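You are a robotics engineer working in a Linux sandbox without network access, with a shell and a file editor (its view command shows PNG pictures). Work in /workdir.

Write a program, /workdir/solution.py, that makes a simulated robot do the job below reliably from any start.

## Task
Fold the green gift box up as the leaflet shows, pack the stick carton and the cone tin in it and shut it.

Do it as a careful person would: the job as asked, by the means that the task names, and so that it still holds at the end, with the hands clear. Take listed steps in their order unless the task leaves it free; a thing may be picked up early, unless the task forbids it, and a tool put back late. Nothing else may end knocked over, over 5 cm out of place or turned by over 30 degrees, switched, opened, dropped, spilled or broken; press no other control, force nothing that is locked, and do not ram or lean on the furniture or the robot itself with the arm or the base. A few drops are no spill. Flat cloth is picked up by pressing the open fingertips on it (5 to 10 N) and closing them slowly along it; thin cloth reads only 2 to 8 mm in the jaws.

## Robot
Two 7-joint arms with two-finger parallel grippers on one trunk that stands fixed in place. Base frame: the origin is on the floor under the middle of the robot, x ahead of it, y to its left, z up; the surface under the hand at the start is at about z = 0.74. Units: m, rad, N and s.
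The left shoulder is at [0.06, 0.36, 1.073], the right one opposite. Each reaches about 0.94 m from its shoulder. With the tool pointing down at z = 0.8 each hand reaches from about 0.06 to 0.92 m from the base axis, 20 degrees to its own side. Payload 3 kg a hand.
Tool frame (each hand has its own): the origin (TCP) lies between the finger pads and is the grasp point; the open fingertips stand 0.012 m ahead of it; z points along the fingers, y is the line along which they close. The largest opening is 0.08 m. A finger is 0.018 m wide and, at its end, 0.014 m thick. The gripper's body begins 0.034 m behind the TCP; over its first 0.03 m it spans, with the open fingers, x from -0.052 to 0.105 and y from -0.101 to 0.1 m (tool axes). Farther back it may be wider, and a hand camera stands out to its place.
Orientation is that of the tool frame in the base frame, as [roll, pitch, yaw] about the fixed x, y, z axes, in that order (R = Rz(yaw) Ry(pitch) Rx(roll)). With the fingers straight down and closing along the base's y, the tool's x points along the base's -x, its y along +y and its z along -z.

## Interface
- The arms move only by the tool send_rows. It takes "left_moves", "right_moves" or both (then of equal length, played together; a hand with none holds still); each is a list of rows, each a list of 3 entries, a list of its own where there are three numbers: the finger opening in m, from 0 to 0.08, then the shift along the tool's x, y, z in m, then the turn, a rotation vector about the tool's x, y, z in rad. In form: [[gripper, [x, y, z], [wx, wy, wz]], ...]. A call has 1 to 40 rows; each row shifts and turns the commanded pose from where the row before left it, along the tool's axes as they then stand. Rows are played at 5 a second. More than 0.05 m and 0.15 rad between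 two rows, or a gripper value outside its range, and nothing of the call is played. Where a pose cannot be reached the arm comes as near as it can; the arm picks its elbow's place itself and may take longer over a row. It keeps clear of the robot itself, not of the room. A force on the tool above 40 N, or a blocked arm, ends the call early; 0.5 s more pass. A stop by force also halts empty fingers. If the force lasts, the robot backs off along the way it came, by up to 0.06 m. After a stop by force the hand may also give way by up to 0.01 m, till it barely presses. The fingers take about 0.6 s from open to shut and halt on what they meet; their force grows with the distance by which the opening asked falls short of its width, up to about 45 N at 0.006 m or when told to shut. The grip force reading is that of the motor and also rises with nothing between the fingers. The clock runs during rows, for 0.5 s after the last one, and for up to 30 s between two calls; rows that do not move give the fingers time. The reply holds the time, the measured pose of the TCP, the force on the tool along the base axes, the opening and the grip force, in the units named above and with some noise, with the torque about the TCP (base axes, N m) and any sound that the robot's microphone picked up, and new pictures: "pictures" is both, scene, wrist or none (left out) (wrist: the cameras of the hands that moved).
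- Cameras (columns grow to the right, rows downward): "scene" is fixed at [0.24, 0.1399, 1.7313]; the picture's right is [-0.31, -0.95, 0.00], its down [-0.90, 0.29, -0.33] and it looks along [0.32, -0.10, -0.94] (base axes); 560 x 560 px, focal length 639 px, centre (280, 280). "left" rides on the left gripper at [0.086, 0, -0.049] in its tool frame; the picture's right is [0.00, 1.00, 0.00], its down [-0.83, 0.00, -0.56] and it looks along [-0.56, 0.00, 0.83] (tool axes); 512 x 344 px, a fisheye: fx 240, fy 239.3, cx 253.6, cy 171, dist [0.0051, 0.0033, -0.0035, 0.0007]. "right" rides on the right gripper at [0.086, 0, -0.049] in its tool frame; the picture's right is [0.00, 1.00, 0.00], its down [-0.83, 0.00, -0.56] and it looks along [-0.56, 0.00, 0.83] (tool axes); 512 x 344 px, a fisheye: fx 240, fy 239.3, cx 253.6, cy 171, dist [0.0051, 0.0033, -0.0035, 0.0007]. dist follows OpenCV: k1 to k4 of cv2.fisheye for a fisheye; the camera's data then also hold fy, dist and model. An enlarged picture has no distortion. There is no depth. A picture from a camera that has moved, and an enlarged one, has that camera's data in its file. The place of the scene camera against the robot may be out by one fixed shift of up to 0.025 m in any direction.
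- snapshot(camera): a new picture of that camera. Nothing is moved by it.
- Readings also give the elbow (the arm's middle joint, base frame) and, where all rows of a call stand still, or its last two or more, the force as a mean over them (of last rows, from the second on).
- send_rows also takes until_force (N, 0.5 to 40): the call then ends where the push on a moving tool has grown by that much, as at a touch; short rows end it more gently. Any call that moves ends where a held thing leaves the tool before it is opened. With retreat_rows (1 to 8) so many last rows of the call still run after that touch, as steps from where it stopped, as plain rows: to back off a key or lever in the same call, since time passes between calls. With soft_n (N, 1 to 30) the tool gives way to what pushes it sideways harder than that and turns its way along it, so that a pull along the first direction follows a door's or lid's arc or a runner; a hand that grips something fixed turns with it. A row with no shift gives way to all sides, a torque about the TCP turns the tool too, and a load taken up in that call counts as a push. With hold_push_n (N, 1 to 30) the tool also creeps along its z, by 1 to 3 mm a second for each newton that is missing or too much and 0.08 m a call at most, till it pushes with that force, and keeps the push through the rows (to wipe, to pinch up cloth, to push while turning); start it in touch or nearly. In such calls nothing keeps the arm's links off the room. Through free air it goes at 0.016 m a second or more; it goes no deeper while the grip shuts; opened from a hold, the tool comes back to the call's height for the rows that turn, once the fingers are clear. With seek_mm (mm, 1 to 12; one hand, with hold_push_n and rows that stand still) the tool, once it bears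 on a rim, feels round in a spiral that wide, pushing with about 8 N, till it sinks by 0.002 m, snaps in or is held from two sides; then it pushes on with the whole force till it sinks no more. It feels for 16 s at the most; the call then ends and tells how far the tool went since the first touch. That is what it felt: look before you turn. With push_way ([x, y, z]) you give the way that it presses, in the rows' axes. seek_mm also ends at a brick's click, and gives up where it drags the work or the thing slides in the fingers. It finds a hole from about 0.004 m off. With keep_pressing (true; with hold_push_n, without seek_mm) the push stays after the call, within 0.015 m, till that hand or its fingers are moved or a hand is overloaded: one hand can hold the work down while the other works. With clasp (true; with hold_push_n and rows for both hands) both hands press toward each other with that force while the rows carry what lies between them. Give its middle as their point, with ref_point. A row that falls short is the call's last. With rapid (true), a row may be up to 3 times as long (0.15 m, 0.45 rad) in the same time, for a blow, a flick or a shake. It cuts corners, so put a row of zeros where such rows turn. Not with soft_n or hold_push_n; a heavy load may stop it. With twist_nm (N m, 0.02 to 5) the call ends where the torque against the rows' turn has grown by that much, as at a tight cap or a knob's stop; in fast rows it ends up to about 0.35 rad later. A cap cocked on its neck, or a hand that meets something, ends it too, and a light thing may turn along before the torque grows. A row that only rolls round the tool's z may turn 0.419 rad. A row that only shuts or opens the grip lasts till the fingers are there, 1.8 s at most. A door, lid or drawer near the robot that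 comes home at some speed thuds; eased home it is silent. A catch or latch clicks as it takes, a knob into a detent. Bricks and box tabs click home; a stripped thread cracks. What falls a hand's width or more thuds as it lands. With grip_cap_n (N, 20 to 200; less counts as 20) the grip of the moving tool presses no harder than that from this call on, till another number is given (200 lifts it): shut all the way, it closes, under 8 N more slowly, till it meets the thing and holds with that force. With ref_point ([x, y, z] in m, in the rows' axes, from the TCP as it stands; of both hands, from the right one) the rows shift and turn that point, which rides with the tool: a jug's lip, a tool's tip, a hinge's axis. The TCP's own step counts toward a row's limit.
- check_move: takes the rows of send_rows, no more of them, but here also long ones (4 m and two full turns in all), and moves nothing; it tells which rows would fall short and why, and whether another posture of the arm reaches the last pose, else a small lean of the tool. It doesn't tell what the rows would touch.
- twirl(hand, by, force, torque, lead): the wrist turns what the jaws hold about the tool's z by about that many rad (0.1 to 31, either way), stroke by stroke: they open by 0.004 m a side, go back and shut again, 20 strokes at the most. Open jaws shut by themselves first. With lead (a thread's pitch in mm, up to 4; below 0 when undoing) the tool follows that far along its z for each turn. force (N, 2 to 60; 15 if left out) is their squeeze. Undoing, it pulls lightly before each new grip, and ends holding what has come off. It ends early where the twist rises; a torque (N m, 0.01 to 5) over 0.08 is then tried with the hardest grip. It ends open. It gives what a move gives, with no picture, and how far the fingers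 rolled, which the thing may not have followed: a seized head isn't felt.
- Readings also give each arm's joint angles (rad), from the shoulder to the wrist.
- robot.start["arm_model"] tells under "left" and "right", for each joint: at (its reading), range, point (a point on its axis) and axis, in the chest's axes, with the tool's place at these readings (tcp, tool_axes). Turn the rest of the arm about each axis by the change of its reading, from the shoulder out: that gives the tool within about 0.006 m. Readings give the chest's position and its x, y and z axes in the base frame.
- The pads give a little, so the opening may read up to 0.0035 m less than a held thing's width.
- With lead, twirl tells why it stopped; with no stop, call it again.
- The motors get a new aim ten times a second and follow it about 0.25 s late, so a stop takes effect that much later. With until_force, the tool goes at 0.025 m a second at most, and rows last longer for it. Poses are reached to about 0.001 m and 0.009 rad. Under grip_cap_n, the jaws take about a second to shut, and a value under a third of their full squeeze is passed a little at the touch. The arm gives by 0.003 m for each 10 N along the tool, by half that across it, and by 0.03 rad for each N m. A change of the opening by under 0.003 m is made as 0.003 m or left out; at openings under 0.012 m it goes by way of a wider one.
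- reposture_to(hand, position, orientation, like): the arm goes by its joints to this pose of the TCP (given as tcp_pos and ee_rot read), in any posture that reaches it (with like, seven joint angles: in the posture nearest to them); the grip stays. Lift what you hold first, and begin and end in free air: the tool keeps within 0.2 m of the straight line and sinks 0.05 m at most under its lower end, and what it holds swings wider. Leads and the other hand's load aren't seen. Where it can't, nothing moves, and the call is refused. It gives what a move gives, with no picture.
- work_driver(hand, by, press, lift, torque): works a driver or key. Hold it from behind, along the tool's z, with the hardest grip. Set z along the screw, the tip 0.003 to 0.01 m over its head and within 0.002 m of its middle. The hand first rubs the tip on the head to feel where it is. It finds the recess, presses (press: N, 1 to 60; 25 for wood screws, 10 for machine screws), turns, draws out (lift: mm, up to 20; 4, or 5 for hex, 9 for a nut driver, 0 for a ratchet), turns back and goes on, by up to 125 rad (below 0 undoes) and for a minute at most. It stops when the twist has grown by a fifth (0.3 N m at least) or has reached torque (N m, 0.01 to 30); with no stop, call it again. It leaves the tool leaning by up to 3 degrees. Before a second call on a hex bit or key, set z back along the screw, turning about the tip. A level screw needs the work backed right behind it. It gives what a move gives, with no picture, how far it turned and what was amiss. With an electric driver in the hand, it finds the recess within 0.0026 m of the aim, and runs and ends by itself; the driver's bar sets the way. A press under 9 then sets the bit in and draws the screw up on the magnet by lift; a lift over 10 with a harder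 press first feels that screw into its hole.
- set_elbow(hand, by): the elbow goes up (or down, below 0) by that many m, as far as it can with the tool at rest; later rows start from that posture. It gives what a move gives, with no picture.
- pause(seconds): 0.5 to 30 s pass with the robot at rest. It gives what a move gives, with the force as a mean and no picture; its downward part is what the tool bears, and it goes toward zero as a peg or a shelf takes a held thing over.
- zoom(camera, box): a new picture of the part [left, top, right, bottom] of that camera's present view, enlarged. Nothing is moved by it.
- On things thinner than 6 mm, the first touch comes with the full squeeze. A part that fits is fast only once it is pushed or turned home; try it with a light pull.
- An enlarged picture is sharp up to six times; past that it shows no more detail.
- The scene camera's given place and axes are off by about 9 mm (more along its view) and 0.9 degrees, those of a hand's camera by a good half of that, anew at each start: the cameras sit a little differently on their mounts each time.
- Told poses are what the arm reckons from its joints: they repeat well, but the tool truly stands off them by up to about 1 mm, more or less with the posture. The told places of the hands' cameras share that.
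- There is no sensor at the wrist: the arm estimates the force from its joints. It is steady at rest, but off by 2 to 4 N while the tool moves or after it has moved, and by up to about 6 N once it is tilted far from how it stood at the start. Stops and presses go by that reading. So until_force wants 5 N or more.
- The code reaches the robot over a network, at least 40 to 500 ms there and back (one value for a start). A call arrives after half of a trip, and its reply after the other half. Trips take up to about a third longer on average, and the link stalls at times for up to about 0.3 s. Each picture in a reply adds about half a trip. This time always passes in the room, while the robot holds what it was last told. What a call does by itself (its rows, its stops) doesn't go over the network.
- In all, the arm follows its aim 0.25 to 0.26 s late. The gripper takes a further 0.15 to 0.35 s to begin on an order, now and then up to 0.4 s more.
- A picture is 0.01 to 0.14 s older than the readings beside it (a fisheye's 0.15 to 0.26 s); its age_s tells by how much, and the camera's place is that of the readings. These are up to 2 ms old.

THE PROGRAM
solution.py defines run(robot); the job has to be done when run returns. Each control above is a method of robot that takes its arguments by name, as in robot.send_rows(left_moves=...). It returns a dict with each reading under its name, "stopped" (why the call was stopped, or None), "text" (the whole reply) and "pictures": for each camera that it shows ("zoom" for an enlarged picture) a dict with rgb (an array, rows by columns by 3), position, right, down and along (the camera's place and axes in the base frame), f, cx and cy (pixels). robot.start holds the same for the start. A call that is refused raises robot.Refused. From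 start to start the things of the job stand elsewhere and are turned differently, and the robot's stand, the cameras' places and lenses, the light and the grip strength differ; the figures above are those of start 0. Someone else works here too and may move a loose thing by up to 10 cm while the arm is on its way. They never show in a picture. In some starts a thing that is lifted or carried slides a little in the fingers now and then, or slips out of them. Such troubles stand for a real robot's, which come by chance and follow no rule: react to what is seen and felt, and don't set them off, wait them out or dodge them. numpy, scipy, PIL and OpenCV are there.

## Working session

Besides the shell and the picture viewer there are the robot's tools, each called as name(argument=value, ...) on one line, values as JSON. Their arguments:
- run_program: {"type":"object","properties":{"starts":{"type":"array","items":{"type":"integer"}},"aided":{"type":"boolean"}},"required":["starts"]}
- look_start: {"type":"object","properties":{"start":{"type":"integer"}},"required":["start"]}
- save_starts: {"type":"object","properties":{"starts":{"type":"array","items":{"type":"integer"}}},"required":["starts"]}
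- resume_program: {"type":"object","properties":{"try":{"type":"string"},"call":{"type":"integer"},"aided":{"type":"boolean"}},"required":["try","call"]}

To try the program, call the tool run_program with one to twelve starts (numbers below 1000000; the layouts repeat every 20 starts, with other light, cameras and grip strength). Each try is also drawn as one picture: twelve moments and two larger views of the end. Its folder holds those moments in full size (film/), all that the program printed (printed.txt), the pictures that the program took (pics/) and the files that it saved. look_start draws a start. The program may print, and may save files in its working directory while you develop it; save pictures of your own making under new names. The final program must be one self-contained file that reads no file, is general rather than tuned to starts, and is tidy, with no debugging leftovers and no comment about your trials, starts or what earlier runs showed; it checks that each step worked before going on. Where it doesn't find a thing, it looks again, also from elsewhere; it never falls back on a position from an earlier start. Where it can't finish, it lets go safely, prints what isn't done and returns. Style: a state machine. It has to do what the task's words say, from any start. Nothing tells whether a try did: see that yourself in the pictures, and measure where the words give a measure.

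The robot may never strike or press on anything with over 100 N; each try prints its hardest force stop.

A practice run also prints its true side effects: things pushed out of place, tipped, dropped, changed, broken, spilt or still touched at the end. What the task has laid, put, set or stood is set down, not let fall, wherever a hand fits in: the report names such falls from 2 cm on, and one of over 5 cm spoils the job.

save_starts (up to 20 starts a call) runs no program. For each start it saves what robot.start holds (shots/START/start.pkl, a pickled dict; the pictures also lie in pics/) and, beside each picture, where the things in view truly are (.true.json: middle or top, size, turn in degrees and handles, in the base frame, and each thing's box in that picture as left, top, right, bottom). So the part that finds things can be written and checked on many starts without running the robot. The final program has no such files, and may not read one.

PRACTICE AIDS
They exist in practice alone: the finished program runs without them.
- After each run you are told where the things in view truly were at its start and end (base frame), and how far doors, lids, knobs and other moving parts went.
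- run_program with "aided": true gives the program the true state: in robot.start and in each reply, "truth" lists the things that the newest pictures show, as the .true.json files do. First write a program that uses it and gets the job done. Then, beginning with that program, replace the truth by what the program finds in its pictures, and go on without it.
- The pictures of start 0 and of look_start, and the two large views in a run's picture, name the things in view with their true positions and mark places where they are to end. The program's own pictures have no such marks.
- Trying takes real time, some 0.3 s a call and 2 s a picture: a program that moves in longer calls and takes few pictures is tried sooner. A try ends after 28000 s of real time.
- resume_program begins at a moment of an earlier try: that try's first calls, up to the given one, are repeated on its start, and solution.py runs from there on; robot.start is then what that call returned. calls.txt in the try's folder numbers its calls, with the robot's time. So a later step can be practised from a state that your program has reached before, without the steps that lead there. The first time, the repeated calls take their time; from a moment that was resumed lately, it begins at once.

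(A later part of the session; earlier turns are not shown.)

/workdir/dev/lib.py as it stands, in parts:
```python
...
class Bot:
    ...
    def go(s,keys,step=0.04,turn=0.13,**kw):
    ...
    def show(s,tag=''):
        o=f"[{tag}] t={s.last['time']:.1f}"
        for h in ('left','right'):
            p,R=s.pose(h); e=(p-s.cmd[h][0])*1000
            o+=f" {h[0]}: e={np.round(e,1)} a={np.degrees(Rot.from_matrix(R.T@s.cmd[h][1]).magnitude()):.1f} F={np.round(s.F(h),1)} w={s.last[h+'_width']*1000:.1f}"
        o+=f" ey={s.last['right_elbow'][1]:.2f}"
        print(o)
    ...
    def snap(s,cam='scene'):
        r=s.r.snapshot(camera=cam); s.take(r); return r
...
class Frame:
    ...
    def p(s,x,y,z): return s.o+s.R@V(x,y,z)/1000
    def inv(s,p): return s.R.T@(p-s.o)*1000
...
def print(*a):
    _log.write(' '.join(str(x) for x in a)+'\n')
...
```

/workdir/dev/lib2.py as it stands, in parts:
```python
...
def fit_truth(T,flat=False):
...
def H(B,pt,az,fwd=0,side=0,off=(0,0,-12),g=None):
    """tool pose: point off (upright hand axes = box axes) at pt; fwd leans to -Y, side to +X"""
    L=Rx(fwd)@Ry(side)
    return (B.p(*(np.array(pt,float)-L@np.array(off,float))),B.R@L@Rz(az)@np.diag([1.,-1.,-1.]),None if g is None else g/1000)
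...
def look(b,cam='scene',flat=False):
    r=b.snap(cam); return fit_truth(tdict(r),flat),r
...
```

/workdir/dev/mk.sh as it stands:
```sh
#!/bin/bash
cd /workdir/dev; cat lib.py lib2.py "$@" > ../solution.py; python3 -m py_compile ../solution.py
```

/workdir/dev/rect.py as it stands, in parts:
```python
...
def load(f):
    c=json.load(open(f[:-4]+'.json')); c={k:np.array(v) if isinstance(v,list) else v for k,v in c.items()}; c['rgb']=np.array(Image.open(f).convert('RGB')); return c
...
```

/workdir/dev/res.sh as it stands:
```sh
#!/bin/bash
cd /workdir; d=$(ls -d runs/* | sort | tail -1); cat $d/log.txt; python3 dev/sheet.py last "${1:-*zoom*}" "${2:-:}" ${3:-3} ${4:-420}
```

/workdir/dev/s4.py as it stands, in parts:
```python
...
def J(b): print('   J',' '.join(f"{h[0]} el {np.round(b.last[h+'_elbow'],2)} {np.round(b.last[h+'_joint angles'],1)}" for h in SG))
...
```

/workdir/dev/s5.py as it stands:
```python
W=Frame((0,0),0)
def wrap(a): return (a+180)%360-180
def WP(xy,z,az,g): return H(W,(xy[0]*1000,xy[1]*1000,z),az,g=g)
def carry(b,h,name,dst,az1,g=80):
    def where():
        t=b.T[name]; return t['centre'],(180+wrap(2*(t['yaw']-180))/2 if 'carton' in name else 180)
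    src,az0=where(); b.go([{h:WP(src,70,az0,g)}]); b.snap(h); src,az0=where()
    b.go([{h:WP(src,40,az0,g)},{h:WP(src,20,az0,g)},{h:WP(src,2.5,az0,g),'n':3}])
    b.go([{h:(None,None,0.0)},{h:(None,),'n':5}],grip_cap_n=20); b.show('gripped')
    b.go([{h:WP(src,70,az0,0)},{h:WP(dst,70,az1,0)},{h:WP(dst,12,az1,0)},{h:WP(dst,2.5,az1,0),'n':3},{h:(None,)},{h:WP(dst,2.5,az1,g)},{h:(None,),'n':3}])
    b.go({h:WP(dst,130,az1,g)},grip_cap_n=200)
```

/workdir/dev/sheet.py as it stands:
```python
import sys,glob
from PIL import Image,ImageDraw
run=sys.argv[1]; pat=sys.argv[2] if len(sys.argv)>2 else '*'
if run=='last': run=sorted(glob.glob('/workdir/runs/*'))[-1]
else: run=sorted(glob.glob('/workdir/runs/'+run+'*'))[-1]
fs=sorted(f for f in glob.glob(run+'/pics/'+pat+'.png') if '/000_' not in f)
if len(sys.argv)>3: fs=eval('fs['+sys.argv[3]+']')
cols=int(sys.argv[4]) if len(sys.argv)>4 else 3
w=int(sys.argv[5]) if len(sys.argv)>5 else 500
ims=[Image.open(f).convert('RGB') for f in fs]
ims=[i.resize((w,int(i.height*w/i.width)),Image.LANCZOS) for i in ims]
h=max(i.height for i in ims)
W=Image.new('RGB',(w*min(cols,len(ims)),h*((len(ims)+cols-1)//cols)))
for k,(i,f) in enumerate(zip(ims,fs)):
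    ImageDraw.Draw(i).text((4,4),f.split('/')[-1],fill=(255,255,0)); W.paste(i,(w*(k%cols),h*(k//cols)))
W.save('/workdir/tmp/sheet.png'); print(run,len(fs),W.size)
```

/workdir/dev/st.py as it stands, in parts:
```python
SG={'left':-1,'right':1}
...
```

```bash
cd /workdir/dev; ./res.sh '*' -12: 4 400
```

```text
[wall] t=568.8 l: e=[0.3 0.8 2.4] a=0.1 F=[-0.4  0.1  6. ] w=9.4 r: e=[ 0.   0.6 -0.1] a=0.0 F=[-0.9  1.  -1. ] w=80.0 ey=-0.34
[pinch] t=579.6 l: e=[0.3 0.6 2.4] a=0.2 F=[ 0.4 -0.5  4.7] w=9.4 r: e=[ 1.  -0.5  2.5] a=0.2 F=[0.9 1.2 6.4] w=2.7 ey=-0.30
      bw=90.0 fw=89.5 liw=92.5 llw=95.9 low=89.8 lwt=88.0 rbe=89.5 riw=90.1 rlw=96.4 rwt=89.2 | box [-0.7 -0. ] dyaw -0.1 z 0.741 tilt 0
[45] t=582.5 l: e=[0.5 0.6 2.4] a=0.2 F=[ 1.4 -2.   4.1] w=9.4 r: e=[ 0.7 -0.3  2.5] a=0.4 F=[-0.9  1.3  5.5] w=2.7 ey=-0.30
      bw=89.0 fw=89.5 liw=92.5 llw=95.9 low=89.6 lwt=88.0 rbe=89.5 riw=90.1 rlw=96.4 rwt=89.2 tf=43.7 | box [-0.5  0.7] dyaw -0.2 z 0.741 tilt 0
[top] t=585.1 l: e=[0.5 0.7 2.4] a=0.1 F=[ 1.7 -2.5  4.5] w=9.4 r: e=[ 1.2 -0.1  2.1] a=0.4 F=[0.4 3.2 3.4] w=2.7 ey=-0.28
      bw=88.9 fw=89.5 lbe=89.5 liw=92.5 llw=95.9 low=89.6 lwt=88.0 riw=90.1 rlw=96.4 rwt=89.2 tf=77.4 | box [-0.7  1. ] dyaw -0.1 z 0.741 tilt 0
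   J l el [0.17 0.18 1.32] [-1.9 -0.5  2.5  2.8 -0.1 -0.4  0.7] r el [ 0.2  -0.28  1.36] [ 0.5  0.2  0.1  2.5  2.7  1.1 -1.2]
[back] t=591.2 l: e=[0.5 0.8 2.4] a=0.3 F=[ 1.5 -1.5  4.1] w=9.4 r: e=[ 1.7 -0.3  0.3] a=0.4 F=[2.1 3.8 0.2] w=2.7 ey=-0.29
      bw=89.3 fw=89.5 liw=92.5 llw=95.9 low=89.6 lwt=88.0 rbe=89.5 riw=90.1 rlw=96.4 rwt=89.2 tf=46.1 | box [-0.7  0.7] dyaw -0.2 z 0.742 tilt 0
[let go] t=593.9 l: e=[0.2 0.9 2.3] a=0.2 F=[ 0.7 -0.1  4. ] w=9.4 r: e=[ 0.7  0.4 -0.2] a=0.4 F=[1.1 3.5 0.1] w=39.8 ey=-0.32
      bw=89.3 fw=89.5 liw=92.5 llw=95.9 low=89.6 lwt=88.0 riw=90.1 rlw=96.4 row=89.5 rwt=89.2 tf=43.3 | box [-1.   0.2] dyaw 0.2 z 0.741 tilt 0
repost  [ 0.1 -0.2 -0.   2.6 -0.   0.7 -1. ] [0.09 0.36 1.4 ]
[creased] t=603.3 l: e=[0. 0. 0.] a=0.0 F=[-0.9 -1.9  0. ] w=79.6 r: e=[0.8 0.2 0.3] a=0.4 F=[0.8 1.9 1.1] w=39.8 ey=-0.32
      bw=89.3 liw=92.5 llw=95.9 low=89.5 lwt=86.8 rbe=89.5 riw=90.1 rlw=96.4 row=89.5 rwt=89.2 tf=43.2 | box [-1.   0.3] dyaw 0.2 z 0.741 tilt 0
repost  [ 0.2 -0.1  0.1  2.6  0.   0.7 -0.7] [ 0.11 -0.34  1.4 ]
[above] t=613.3 l: e=[ 0.  -0.5  0.1] a=0.1 F=[ 1.8 -1.3 -2.9] w=79.6 r: e=[-0.3  0.1  0.3] a=0.2 F=[-1.7  1.1 -0.3] w=61.6 ey=-0.24
      bw=89.4 fw=89.5 llw=95.9 low=89.5 lwt=86.8 rbe=89.5 riw=90.1 rlw=96.4 row=89.5 rwt=89.2 tf=43.4 | box [-1.   0.2] dyaw 0.2 z 0.741 tilt 0
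   J l el [0.09 0.36 1.4 ] [ 0.1 -0.2 -0.   2.6 -0.   0.7 -1. ] r el [ 0.22 -0.24  1.33] [ 0.6  0.4  0.2  1.8 -0.1  0.9 -0.8]
[8,92] t=617.0 l: e=[-0.1 -0.4  0.2] a=0.1 F=[ 2.6 -0.9 -2.5] w=79.6 r: e=[-0.3  0.3  2.7] a=0.4 F=[-0.8  1.8  5.5] w=58.9 ey=-0.24
      bw=90.1 fw=89.5 llw=95.9 low=89.5 lwt=86.8 lid=8.6 rbe=89.5 riw=90.1 rlw=96.4 row=89.5 rwt=89.2 tf=85.5 | box [-1.   0.2] dyaw 0.2 z 0.741 tilt 0
[30,116] t=620.0 l: e=[-0.1 -0.5  0.2] a=0.1 F=[ 1.7 -0.6 -2.5] w=79.6 r: e=[-0.3  0.9  2.8] a=0.4 F=[-2.8 -0.1  5.9] w=59.3 ey=-0.23
      bw=91.3 fw=89.5 llw=95.9 low=89.6 lwt=86.8 lid=26.9 rbe=89.5 riw=90.1 rlw=96.3 row=89.5 rwt=89.2 tf=114.8 | box [-1.   0.2] dyaw 0.2 z 0.741 tilt 0
[pinch] t=622.1 l: e=[-0.1 -0.5  0.2] a=0.1 F=[ 1.2 -0.3 -2.8] w=79.6 r: e=[ 0.6 -0.   1.4] a=0.4 F=[ 0.5 -0.2  3.1] w=37.4 ey=-0.24
      bw=91.3 fw=89.5 llw=95.9 low=89.6 lwt=86.8 lid=22.4 rbe=89.5 riw=90.1 rlw=96.0 row=89.5 rwt=89.2 tf=124.2 | box [-0.4 -7. ] dyaw -0.1 z 0.741 tilt 0
gap 36.564014846169925
[50] t=624.9 l: e=[-0.1 -0.4  0.2] a=0.1 F=[ 0.5 -0.3 -2.8] w=79.6 r: e=[-0.   0.9  2.7] a=0.2 F=[-2.6  1.4  5.1] w=37.1 ey=-0.22
      bw=91.3 fw=89.5 liw=92.5 llw=95.9 lwt=86.8 lid=42.0 rfe=89.5 riw=90.1 rlw=96.0 row=89.5 rwt=89.2 tf=126.7 | box [-1. -8.] dyaw -0.0 z 0.741 tilt 0
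[58] t=627.0 l: e=[-0.1 -0.4  0.2] a=0.1 F=[ 0.5 -0.4 -2.6] w=79.6 r: e=[-0.2  0.5  2.5] a=0.3 F=[-1.5  2.3  4.9] w=37.1 ey=-0.20
      bw=91.3 fw=89.5 liw=92.5 llw=95.9 lwt=86.8 lid=51.1 rfe=89.5 riw=90.1 rlw=96.0 row=89.5 rwt=89.2 tf=126.7 | box [-0.5 -6.9] dyaw -0.2 z 0.741 tilt 0
[66] t=628.9 l: e=[-0.1 -0.5  0.2] a=0.1 F=[ 0.3  2.5 -3.6] w=79.6 r: e=[0.1 0.2 2.1] a=0.4 F=[-1.8  1.1  3.7] w=37.1 ey=-0.17
      bw=91.3 fw=89.5 lfe=89.5 liw=92.5 llw=95.9 lwt=86.8 lid=60.6 rfe=89.5 riw=90.1 rlw=96.0 rwt=89.2 tf=125.9 | box [-0.3 -4.9] dyaw -0.3 z 0.741 tilt 0
r 76.81464704078253
[71] t=631.5 l: e=[ 0.  -0.5  0.2] a=0.1 F=[ 0.1  0.6 -0.2] w=79.6 r: e=[0.6 0.2 1.2] a=0.4 F=[ 0.8 -0.4  2.5] w=60.5 ey=-0.23
      bw=91.3 fw=89.0 llw=95.8 low=89.6 lwt=86.8 lid=66.8 rbe=89.5 riw=90.1 rlw=96.0 row=89.5 rwt=89.2 tf=103.7 | box [ 0.2 -8.4] dyaw -0.3 z 0.741 tilt 0
[92] t=634.8 l: e=[ 0.  -0.5  0.2] a=0.1 F=[-0.1  0.5  0. ] w=79.6 r: e=[-0.3  0.6  1.1] a=0.4 F=[0.7 1.5 3.4] w=60.5 ey=-0.22
      bw=91.2 fw=89.1 liw=92.5 llw=95.8 lwt=86.8 lid=90.1 rfe=89.5 riw=90.1 rlw=96.0 row=89.5 rwt=89.2 tf=89.5 | box [ 0.2 -8.3] dyaw -0.4 z 0.741 tilt 0
[up] t=641.1 l: e=[ 0.1 -0.4  0. ] a=0.1 F=[-0.4  0.5  0.6] w=79.6 r: e=[-0.1 -0.2  0.7] a=0.4 F=[ 0.   1.5 -0.5] w=60.5 ey=-0.26
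      bw=91.2 fw=89.1 liw=92.5 llw=95.8 low=89.6 lwt=86.8 lid=90.1 riw=90.1 rlw=96.0 row=89.5 rwt=89.2 tf=89.5 | box [ 0.2 -8.4] dyaw -0.3 z 0.741 tilt 0
repost  [ 0.3 -0.1  0.1  2.6  0.   0.7 -0.7] [ 0.11 -0.34  1.4 ]
[shut] t=645.0 l: e=[ 0.  -0.4  0.2] a=0.1 F=[ 2.  -1.4  0.2] w=79.6 r: e=[0. 0. 0.] a=0.0 F=[0.3 2.1 0. ] w=79.6 ey=-0.34
      bw=91.2 fw=89.1 liw=92.5 llw=95.8 low=89.6 lwt=86.8 lid=90.1 riw=90.1 rlw=96.0 row=89.5 rwt=89.2 tf=89.5 | box [ 0.2 -8.4] dyaw -0.3 z 0.741 tilt 0
/workdir/runs/078_start3 12 (1600, 1200)
```

View /workdir/tmp/sheet.png

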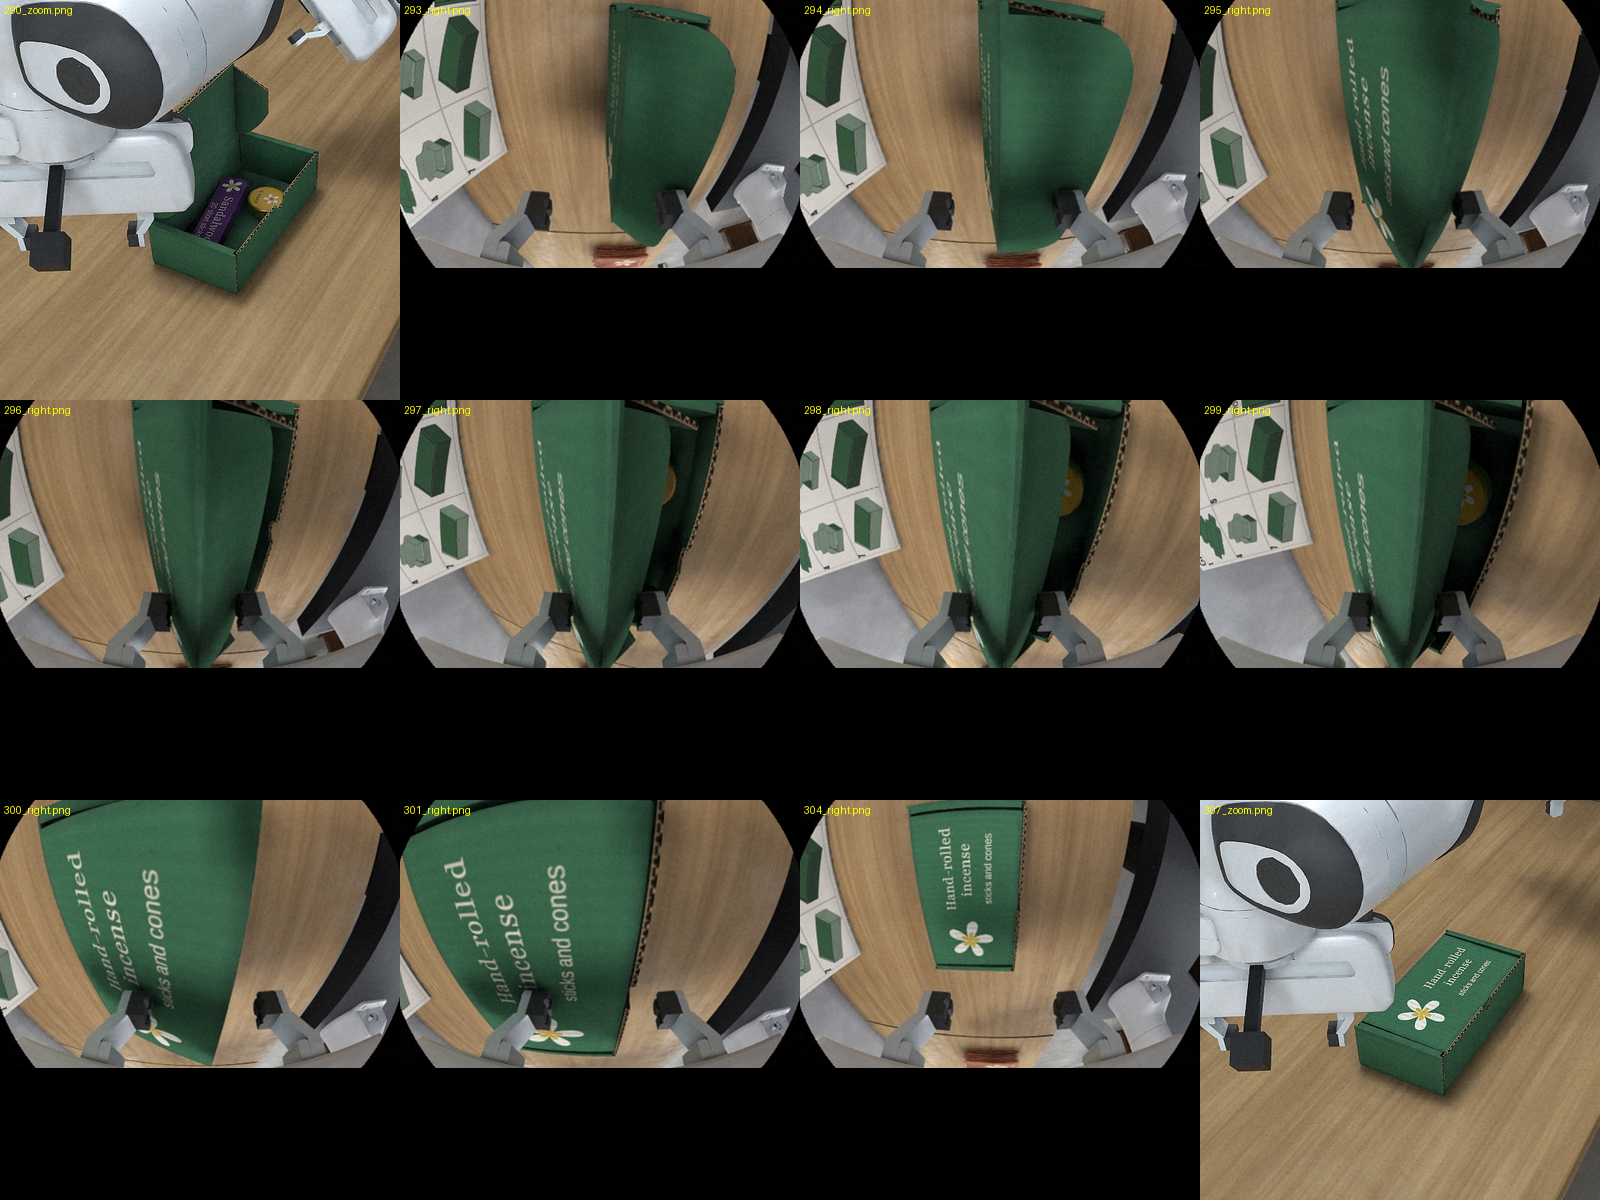

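```bash
cd /workdir; for i in 002 003 004 005 006 007 008 009 010 011 012; do d=$(ls -d runs/${i}* 2>/dev/null); echo "== $d"; [ -n "$d" ] && (sed -n '/^def run/,$p' $d/solution.py | head -14 | cut -c1-170); done | head -150; cat dev/e22.py
```

```text
== runs/002_start2
def run(robot):
    for k,v in robot.start.items():
        if k=='truth':
            print(v)
    # zooms of leaflet
    x0,y0,x1,y1=65,65,305,240
    robot.zoom(camera='scene', box=[x0,y0,x1,y1])
    for (a,b) in [(75,100),(135,90),(200,85),(85,145),(145,135),(205,125),(90,180),(150,170),(210,160)]:
        r=robot.zoom(camera='scene', box=[a,b,a+90,b+65])
    r=robot.zoom(camera='scene', box=[160,210,400,450])
    print(r['text'])
== runs/003_start4
def run(robot):
    b=Bot(robot); B=boxframe(b)
    # look at the right hand from the left hand's camera and scene
    R=DOWN
    r=b.go({'left':(V(0.5,0.45,1.0),R,0.08),'right':(V(0.45,0.0,0.86),R,0.04)}); b.show('a'); print(r['text'])
    b.zoom(V(0.45,0,0.9),0.14)
    b.go({'right':(V(0.45,0.0,0.86),Rz(-60)@R,0.04)}); b.show('b')
    b.zoom(V(0.45,0,0.9),0.14)
    b.zoom(V(0.45,0,0.87),0.06)
    b.go({'right':(V(0.45,0.0,0.86),Rz(-60)@R,0.0)}); b.show('b')
    b.zoom(V(0.45,0,0.87),0.06)
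    # touch table
    p=B.p(200,120,30)
    b.go([{'right':(p+V(0,0,0.05),R,0.0)},{'right':(p,R,0.0)}]); b.show('c')
== runs/004_start4
def run(robot):
    b=Bot(robot); B=boxframe(b)
    RL=B.tool(-90); RR=B.tool(-90)
    RL=B.tool(-180)
    pl=lambda z: tip(B.p(-70,90,z),RL)
    pr=lambda y,z: tip(B.p(50,y,z),RR,(-9,0,12))
    b.go([{'left':(pl(100),RL,0.0),'right':(pr(-125,100),RR,0.0)},{'left':(pl(8),),'right':(pr(-125,8),)}]); b.show('above')
    b.go({'left':(pl(-2),)}); b.show('pin')
    b.go({'right':(pr(-125,0.3),)}); b.show('low')
    b.go({'right':(pr(-105,0.3),)},step=0.002,until_force=5); b.show('touch')
    y0=B.inv(b.pose('right')[0])[1]+9; print('edge',y0)
    b.zoom(B.p(50,-110,10),0.06)
    r0=-56.5-y0-1.0
    for a0,a1 in [(0,20),(20,50),(50,90)]:
== runs/005_start4
def run(robot):
    b=Bot(robot); B=boxframe(b)
    RL=B.tool(-90); RR=B.tool(-90)
    RL=B.tool(-180)
    pl=lambda z: tip(B.p(-70,90,z),RL)
    pr=lambda y,z: tip(B.p(50,y,z),RR,(-9,0,12))
    b.go([{'left':(pl(100),RL,0.0),'right':(pr(-125,100),RR,0.0)},{'left':(pl(5),),'right':(pr(-125,8),)}]); b.show('above')
    r=b.go({'left':(None,),'n':8},hold_push_n=18,keep_pressing=True); b.show('pin'); print(r['text'].split('\n')[-1])
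    b.go({'right':(pr(-125,0.0),)}); b.show('low')
    for y in (-119,-118,-117,-116):
        b.go({'right':(pr(y,0.0),),'n':2}); b.show(f'touch {y}')
    b.angles(b.snap('right'))
    r0=59.5
    for a0,a1 in [(0,8),(8,20),(20,50),(50,90)]:
== runs/006_start4
def run(robot):
    b=Bot(robot); B=boxframe(b)
    RL=B.tool(-180)
    pl=lambda z: tip(B.p(-70,90,z),RL)
    b.go([{'left':(pl(100),RL,0.0),'right':(B.p(60,-140,120),B.tool(-90),0.0)},{'left':(pl(5),)}]); b.show('above')
    r=b.go({'left':(None,),'n':8},hold_push_n=25,keep_pressing=True); b.show('pin')
    for face,lean,c in [('side',0,3),('side',-10,3),('side',5,3),('pad',3,3),('out',0,3)]:
        B=boxframe(b)
        if face=='side': RR=B.tool(-90,-90,lean); off=(-9,0,12); g=0.0
        elif face=='pad': RR=B.tool(0,-90,lean); off=(0,40,12); g=0.08
        else: RR=B.tool(0,-90,lean); off=(0,-14,12); g=0.0
        z0=max(0,(18 if face=='side' else 14)*np.sin(np.radians(lean)))
        pr=lambda y,z: tip(B.p(70,y,z+z0),RR,off)
        print('---',face,lean,c)
== runs/007_start4
def run(robot):
    b=Bot(robot); B=boxframe(b)
    RL=B.tool(-180,180,15)
    pl=lambda z: tip(B.p(-50,10,z),RL,(9,0,12))
    b.go([{'left':(pl(100),RL,0.0),'right':(B.p(85,-140,120),B.tool(-90),0.0)},{'left':(pl(5),)}]); b.show('above')
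    r=b.go({'left':(None,),'n':8},hold_push_n=15,keep_pressing=True); b.show('pin')
    RR=B.tool(-90,0,10); off=(-9,14,12); g=0.0
    RR=B.tool(-90); off=(-9,0,12)
    pr=lambda y,z: tip(B.p(80,y,z),RR,off)
    b.go([{'right':(pr(-125,40),RR,g)},{'right':(pr(-122,5),RR,g)},{'right':(pr(-120,0.3),),'n':3}]); b.show('low')
    for y in (-117,-116,-115,-114):
        b.go({'right':(pr(y,0.3),),'n':2}); b.show(f'touch {y}')
    r0=57.5
    for a0,a1 in [(0,8),(8,20),(20,45),(45,90)]:
== runs/008_start4
def run(robot):
    b=Bot(robot); B=boxframe(b)
    RL=B.tool(-270,120,20)
    RL=B.tool(180,135,25)
    X0=30
    pl=lambda z: tip(B.p(X0,35,z),RL,(0,0,12))
    b.go([{'left':(pl(100),RL,0.0),'right':(B.p(85,-140,120),B.tool(-90),0.0)},{'left':(pl(11),)}]); b.show('above')
    r=b.go({'left':(None,),'n':10},hold_push_n=18,keep_pressing=True); b.show('pin')
    RR=B.tool(-90); off=(-9,0,12); g=0.0
    pr=lambda y,z: tip(B.p(X0,y,z),RR,off)
    b.go([{'right':(pr(-125,40),RR,g)},{'right':(pr(-122,5),RR,g)},{'right':(pr(-120,0.3),),'n':3}]); b.show('low')
    for y in (-117,-116,-115,-114):
        b.go({'right':(pr(y,0.3),),'n':2}); b.show(f'touch {y}')
    for a0,a1 in [(0,8),(8,20),(20,45),(45,90)]:
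== runs/009_start4
def run(robot):
    b=Bot(robot); B=boxframe(b)
    RL=B.tool(90,90,15)
    X0=-30
    pl=lambda z: tip(B.p(X0,40,z),RL,(9,0,12))
    b.go([{'left':(pl(150),B.tool(180),0.08),'right':(B.p(120,-140,120),B.tool(-90),0.0)},{'left':(pl(100),RL,0.08)},{'left':(pl(6),)}]); b.show('above')
    r=b.go({'left':(None,),'n':10},hold_push_n=20,keep_pressing=True); b.show('pin')
    RR=B.tool(-90); off=(-9,0,12); g=0.0
    X1=20
    pr=lambda y,z,R=RR: tip(B.p(X1,y,z),R,off)
    b.go([{'right':(pr(-125,40),RR,g)},{'right':(pr(-122,5),RR,g)},{'right':(pr(-120,0.3),),'n':3}]); b.show('low')
    b.go({'right':(pr(-114,0.3),),'n':4}); b.show(f'touch')
    r0=57
    r=b.go([{'right':(pr(-56.5-r0*cs(a)[0],0.3+r0*cs(a)[1]),)} for a in np.linspace(0,45,12)]+[{'right':(None,),'n':2}],pictures='wrist'); b.show(f'arc'); b.angles(r)
== runs/010_start4
def run(robot):
    b=Bot(robot); B=boxframe(b)
    X0=50; YB=-25.0
    def P(phi,w,z,yb=YB):
        R=B.tool(0,90,phi)
        return (tip(B.p(X0,yb,z),R,(0,-w/2-14,12)),R,w/1000)
    b.go([{'left':(V(0.45,0.4,0.95),DOWN,0.0),'right':P(-1.5,80,100)},{'right':P(-1.5,80,8)}]); b.show('above')
    b.go({'right':P(-1.5,80,-4),'n':4}); b.show('press')
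    q=P(-1.5,80,-4)
    r=b.go({'right':(q[0],q[1],0.075),'n':5},pictures='wrist'); b.show('squeeze'); print(r['right_finger_force'])
    for phis in ([0,1,2,3,4,5],[7,9,11,13,15],[18,21,24,27,30]):
        keys=[]
        for phi in phis:
            w=75 if phi<14 else 72 if phi<23 else 68
== runs/011_start4
def run(robot):
    b=Bot(robot); B=boxframe(b)
    X0=50; YB=-25.0
    def P(phi,w,z,yb=YB,sq=0):
        R=B.tool(0,90,phi)
        return (tip(B.p(X0,yb,z),R,(0,-w/2-14,12)),R,(w-sq)/1000)
    b.go([{'left':(V(0.45,0.4,0.95),DOWN,0.0),'right':P(-1.5,80,100)},{'right':P(-1.5,80,8)}]); b.show('above')
    b.go({'right':P(-1.5,80,-4),'n':4}); b.show('press')
    q=P(-1.5,80,-4)
    r=b.go({'right':(q[0],q[1],0.073),'n':5},pictures='wrist'); b.show('squeeze'); print(r['right_finger_force'])
    for phis in ([0,1,2,3,4,5],[7,9,11,13,15],[18,21,24,27,30]):
        keys=[]
        for phi in phis:
            w=np.interp(phi,[0,19,29,36],[76,72,68,65]); wc=73 if phi<4 else 69 if phi<14 else 66 if phi<23 else 63
== runs/012_start4
def run(robot):
    b=Bot(robot); B=Frame([0.4503,-0.047],-95)
def run(robot):
    b=Bot(robot); B=fit_truth(b.T,True); b.strict=True
    try:
        carry(b,'left','stick carton',(0.70,0.42),180); B,r=look(b,flat=True)
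        cage(b,B,Frame((0.385,-0.02),-90))
        b.go({'left':H(B,(-260,-50,160),-90,g=26),'right':H(B,(260,-50,160),-90,g=70)})
        B,r=look(b,flat=True); print(B.o,B.yaw)
        z=crease_back(b,B)
        stepA(b,B,z)
        B,r=look(b)
        stepB(b,B)
    except Abort: view(b,B,'abort')
```

```bash
cd /workdir; python3 - <<'E'
import json,pickle,numpy as np,glob
from PIL import Image,ImageDraw
W=Image.new('RGB',(5*380,4*380))
for s in range(20):
    S=pickle.load(open(f'shots/{s}/start.pkl','rb'))
    im=Image.fromarray(S['pictures']['scene']['rgb']).resize((380,380),Image.LANCZOS); ImageDraw.Draw(im).text((4,4),str(s),fill=(255,255,0)); W.paste(im,(380*(s%5),380*(s//5)))
    T={}
    for f in glob.glob(f'shots/{s}/pics/*.true.json'):
        for t in json.load(open(f))['things']: T[t['name']]=t
    g=lambda n:(T[n]['centre'],T[n].get('yaw')) if n in T else None
    print(s,g('green gift box'),'c',g('stick carton'),'t',g('cone tin'),'l',g('leaflet'),np.round(S['chest position'],3),[n for n in T if not n.startswith('green') and n not in('stick carton','cone tin','leaflet')])
W.save('tmp/all.png')
print(S.keys()); print({k:(v if k!='rgb' else v.shape) for k,v in S['pictures']['left'].items()})
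E
```

```text
0 ([0.414, -0.053, 0.741], -83.0) c ([0.612, 0.272, 0.749], -105.0) t ([0.666, -0.22, 0.749], -170.0) l None [-0.     0.     1.073] []
1 ([0.554, -0.129, 0.741], 35.0) c ([0.483, 0.324, 0.749], 51.0) t ([0.446, -0.395, 0.749], 155.0) l None [-0.    -0.     1.073] []
2 ([0.5, 0.033, 0.741], 140.0) c ([0.448, 0.418, 0.749], -41.0) t ([0.503, -0.359, 0.749], 111.0) l ([0.832, 0.093, 0.873], -90.0) [-0.    -0.     1.073] []
3 ([0.414, 0.024, 0.741], -93.0) c ([0.451, 0.382, 0.749], -108.0) t ([0.603, -0.231, 0.749], 101.0) l ([0.818, -0.014, 0.873], -94.0) [-0.    -0.     1.073] []
4 ([0.448, -0.044, 0.741], -95.0) c ([0.468, 0.299, 0.749], -74.0) t ([0.533, -0.411, 0.749], -62.0) l None [ 0.    -0.     1.073] []
5 ([0.585, 0.051, 0.741], -142.0) c ([0.651, 0.311, 0.749], 130.0) t ([0.581, -0.338, 0.749], -66.0) l None [ 0.    -0.     1.073] []
6 ([0.43, 0.113, 0.741], -69.0) c ([0.503, 0.465, 0.749], 117.0) t ([0.462, -0.271, 0.749], -82.0) l ([0.83, 0.076, 0.873], -90.0) [-0.    -0.     1.073] []
7 ([0.546, -0.105, 0.741], -77.0) c ([0.551, 0.315, 0.749], 63.0) t ([0.494, -0.349, 0.749], 19.0) l None [-0.    -0.     1.073] []
8 ([0.482, 0.05, 0.741], -115.0) c ([0.523, 0.372, 0.749], 153.0) t ([0.552, -0.26, 0.749], 114.0) l None [-0.     0.     1.073] []
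9 ([0.423, -0.116, 0.741], -109.0) c ([0.471, 0.23, 0.749], 50.0) t ([0.399, -0.418, 0.749], 125.0) l None [0.    0.    1.073] []
10 ([0.526, -0.097, 0.741], -135.0) c ([0.601, 0.264, 0.749], -117.0) t ([0.615, -0.505, 0.749], -34.0) l None [-0.     0.     1.073] []
11 ([0.476, 0.071, 0.741], -64.0) c ([0.465, 0.429, 0.749], 138.0) t ([0.542, -0.269, 0.749], -58.0) l None [0.    0.    1.073] []
12 ([0.53, 0.049, 0.741], -117.0) c ([0.635, 0.422, 0.749], 115.0) t ([0.503, -0.269, 0.749], 147.0) l None [0.    0.    1.073] []
13 ([0.492, -0.102, 0.741], 146.0) c ([0.449, 0.282, 0.749], -154.0) t ([0.638, -0.348, 0.749], -173.0) l None [0.    0.    1.073] []
14 ([0.441, -0.044, 0.741], -78.0) c ([0.5, 0.287, 0.749], 75.0) t ([0.465, -0.462, 0.749], -121.0) l None [0.    0.    1.073] []
15 ([0.448, 0.072, 0.741], -85.0) c ([0.54, 0.356, 0.749], -57.0) t ([0.543, -0.303, 0.749], 52.0) l None [-0.    -0.     1.073] []
16 ([0.51, -0.069, 0.741], 120.0) c ([0.38, 0.267, 0.749], 148.0) t ([0.474, -0.43, 0.749], 76.0) l ([0.812, -0.119, 0.873], -89.0) [ 0.    -0.     1.073] []
17 ([0.418, 0.087, 0.741], -81.0) c ([0.469, 0.408, 0.749], 10.0) t ([0.505, -0.207, 0.749], -129.0) l None [-0.     0.     1.073] []
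18 ([0.416, -0.195, 0.741], -105.0) c ([0.537, 0.167, 0.749], 62.0) t ([0.482, -0.538, 0.749], -1.0) l None [-0.    -0.     1.073] []
19 ([0.4, -0.112, 0.741], -92.0) c ([0.492, 0.246, 0.749], 118.0) t ([0.5, -0.445, 0.749], -162.0) l None [-0.    -0.     1.073] []
dict_keys(['stopped', 'text', 'time', 'left_tcp_pos', 'left_ee_rot', 'left_force', 'left_ft_torque', 'left_width', 'left_finger_force', 'left_joint angles', 'left_elbow', 'right_tcp_pos', 'right_ee_rot', 'right_force', 'right_ft_torque', 'right_width', 'right_finger_force', 'right_joint angles', 'right_elbow', 'chest position', 'chest axes', 'pictures', 'arm_model'])
{'position': array([0.4916, 0.131 , 1.0866]), 'right': array([ 4.3e-03,  1.0e+00, -8.0e-04]), 'down': array([ 0.8262, -0.0031,  0.5633]), 'along': array([ 0.5633, -0.0031, -0.8262]), 'f': 240.0, 'cx': 253.6, 'cy': 171.0, 'fy': 239.3, 'dist': array([ 0.0051,  0.0033, -0.0035,  0.0007]), 'model': 'fisheye', 'age_s': 0.234, 'rgb': (344, 512, 3)}
```

View /workdir/tmp/all.png

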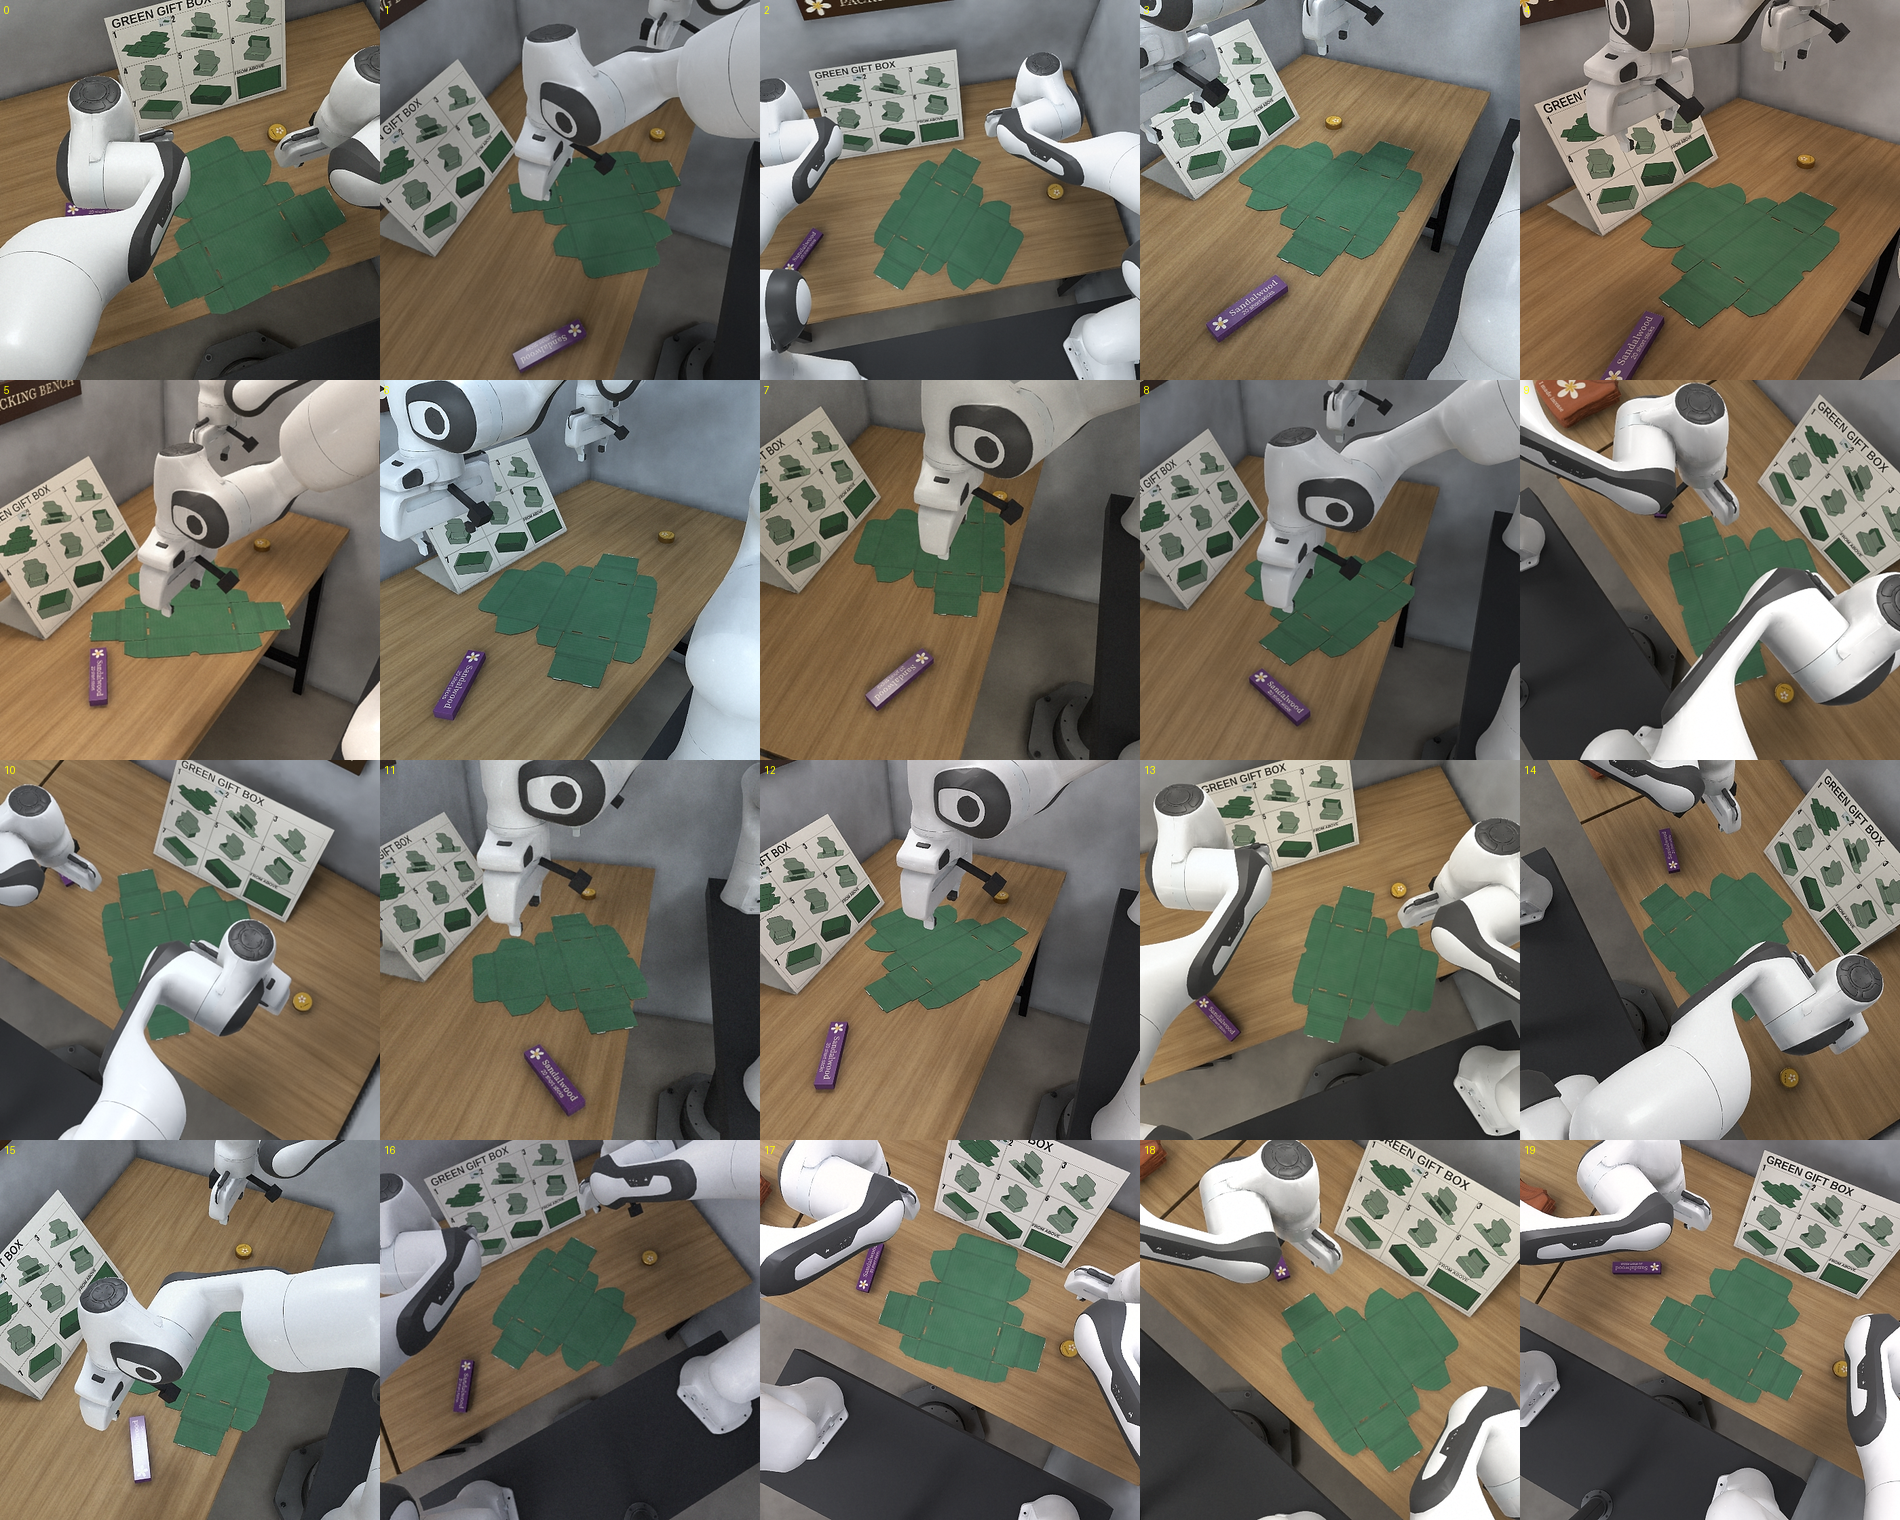

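```bash
cd /workdir/dev; cat > e38.py <<'E'
Z=Frame((0,0),-90)
def survey_pose(h,x,y,z,az,fwd=0,side=0):
    s=SG[h]; return H(Z,(s*y,x,z),-90+s*az,fwd,s*side,g=80)
def slide(b,B,G,h,depth=4):
    s=SG[h]; d=wrap(G.yaw-B.yaw); a0=s*60-90-90-d/2; c=(0,60)
    def P(t,z):
        p0,p1=B.p(*c,0),G.p(*c,0); F=Frame((p0+(p1-p0)*t)[:2],0); return H(F,(0,0,z),a0+d*t,g=80)
    b.go([{h:P(0,90)},{h:P(0,12)},{h:P(0,4),'n':2},{h:P(0,3-depth),'n':5},{h:(None,),'n':2}]); b.show('pressed')
    n=int(max(np.linalg.norm(B.p(*c,0)-G.p(*c,0))/0.015,abs(d)/5,3))
    b.go([{h:P(i/n,3-depth)} for i in range(1,n+1)]+[{h:(None,)}]); b.show('slid')
    b.go([{h:P(1,5),'n':3},{h:P(1,150)}])
def run(robot):
    b=Bot(robot); B=fit_truth(b.T,True); print(B.o,B.yaw); c=B.p(0,60,0)*1000
    b.go([{h:survey_pose(h,400,210,290,0,-15) for h in SG},{'left':(None,)}],pictures='wrist'); J(b)
    for h,o in (('left','right'),('right','left')):
        s=SG[h]; y=-s*c[1]
        b.go([{o:survey_pose(o,420,380,250,40)},{h:survey_pose(h,c[0],y+60,200,90,0,-12)},{h:(None,)}]); b.snap(h); J(b)
        b.go([{h:survey_pose(h,c[0]+40,y,170,170,12,0)},{h:(None,)}]); b.snap(h); J(b)
        b.go([{h:survey_pose(h,c[0]-40,y,170,0,-12,0)},{h:(None,)}]); b.snap(h); J(b)
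    b.go({'right':survey_pose('right',420,380,250,40)})
    G=Frame((B.p(0,60,0)[0]-0.06,-0.02),-90)
    for i in range(2):
        slide(b,B,G,'left'); B,r=look(b,'left',True); print('err',G.inv(B.o),B.yaw-G.yaw)
E
./mk.sh st.py s2.py s3.py s4.py s5.py e38.py
```

```text
(no output)
```

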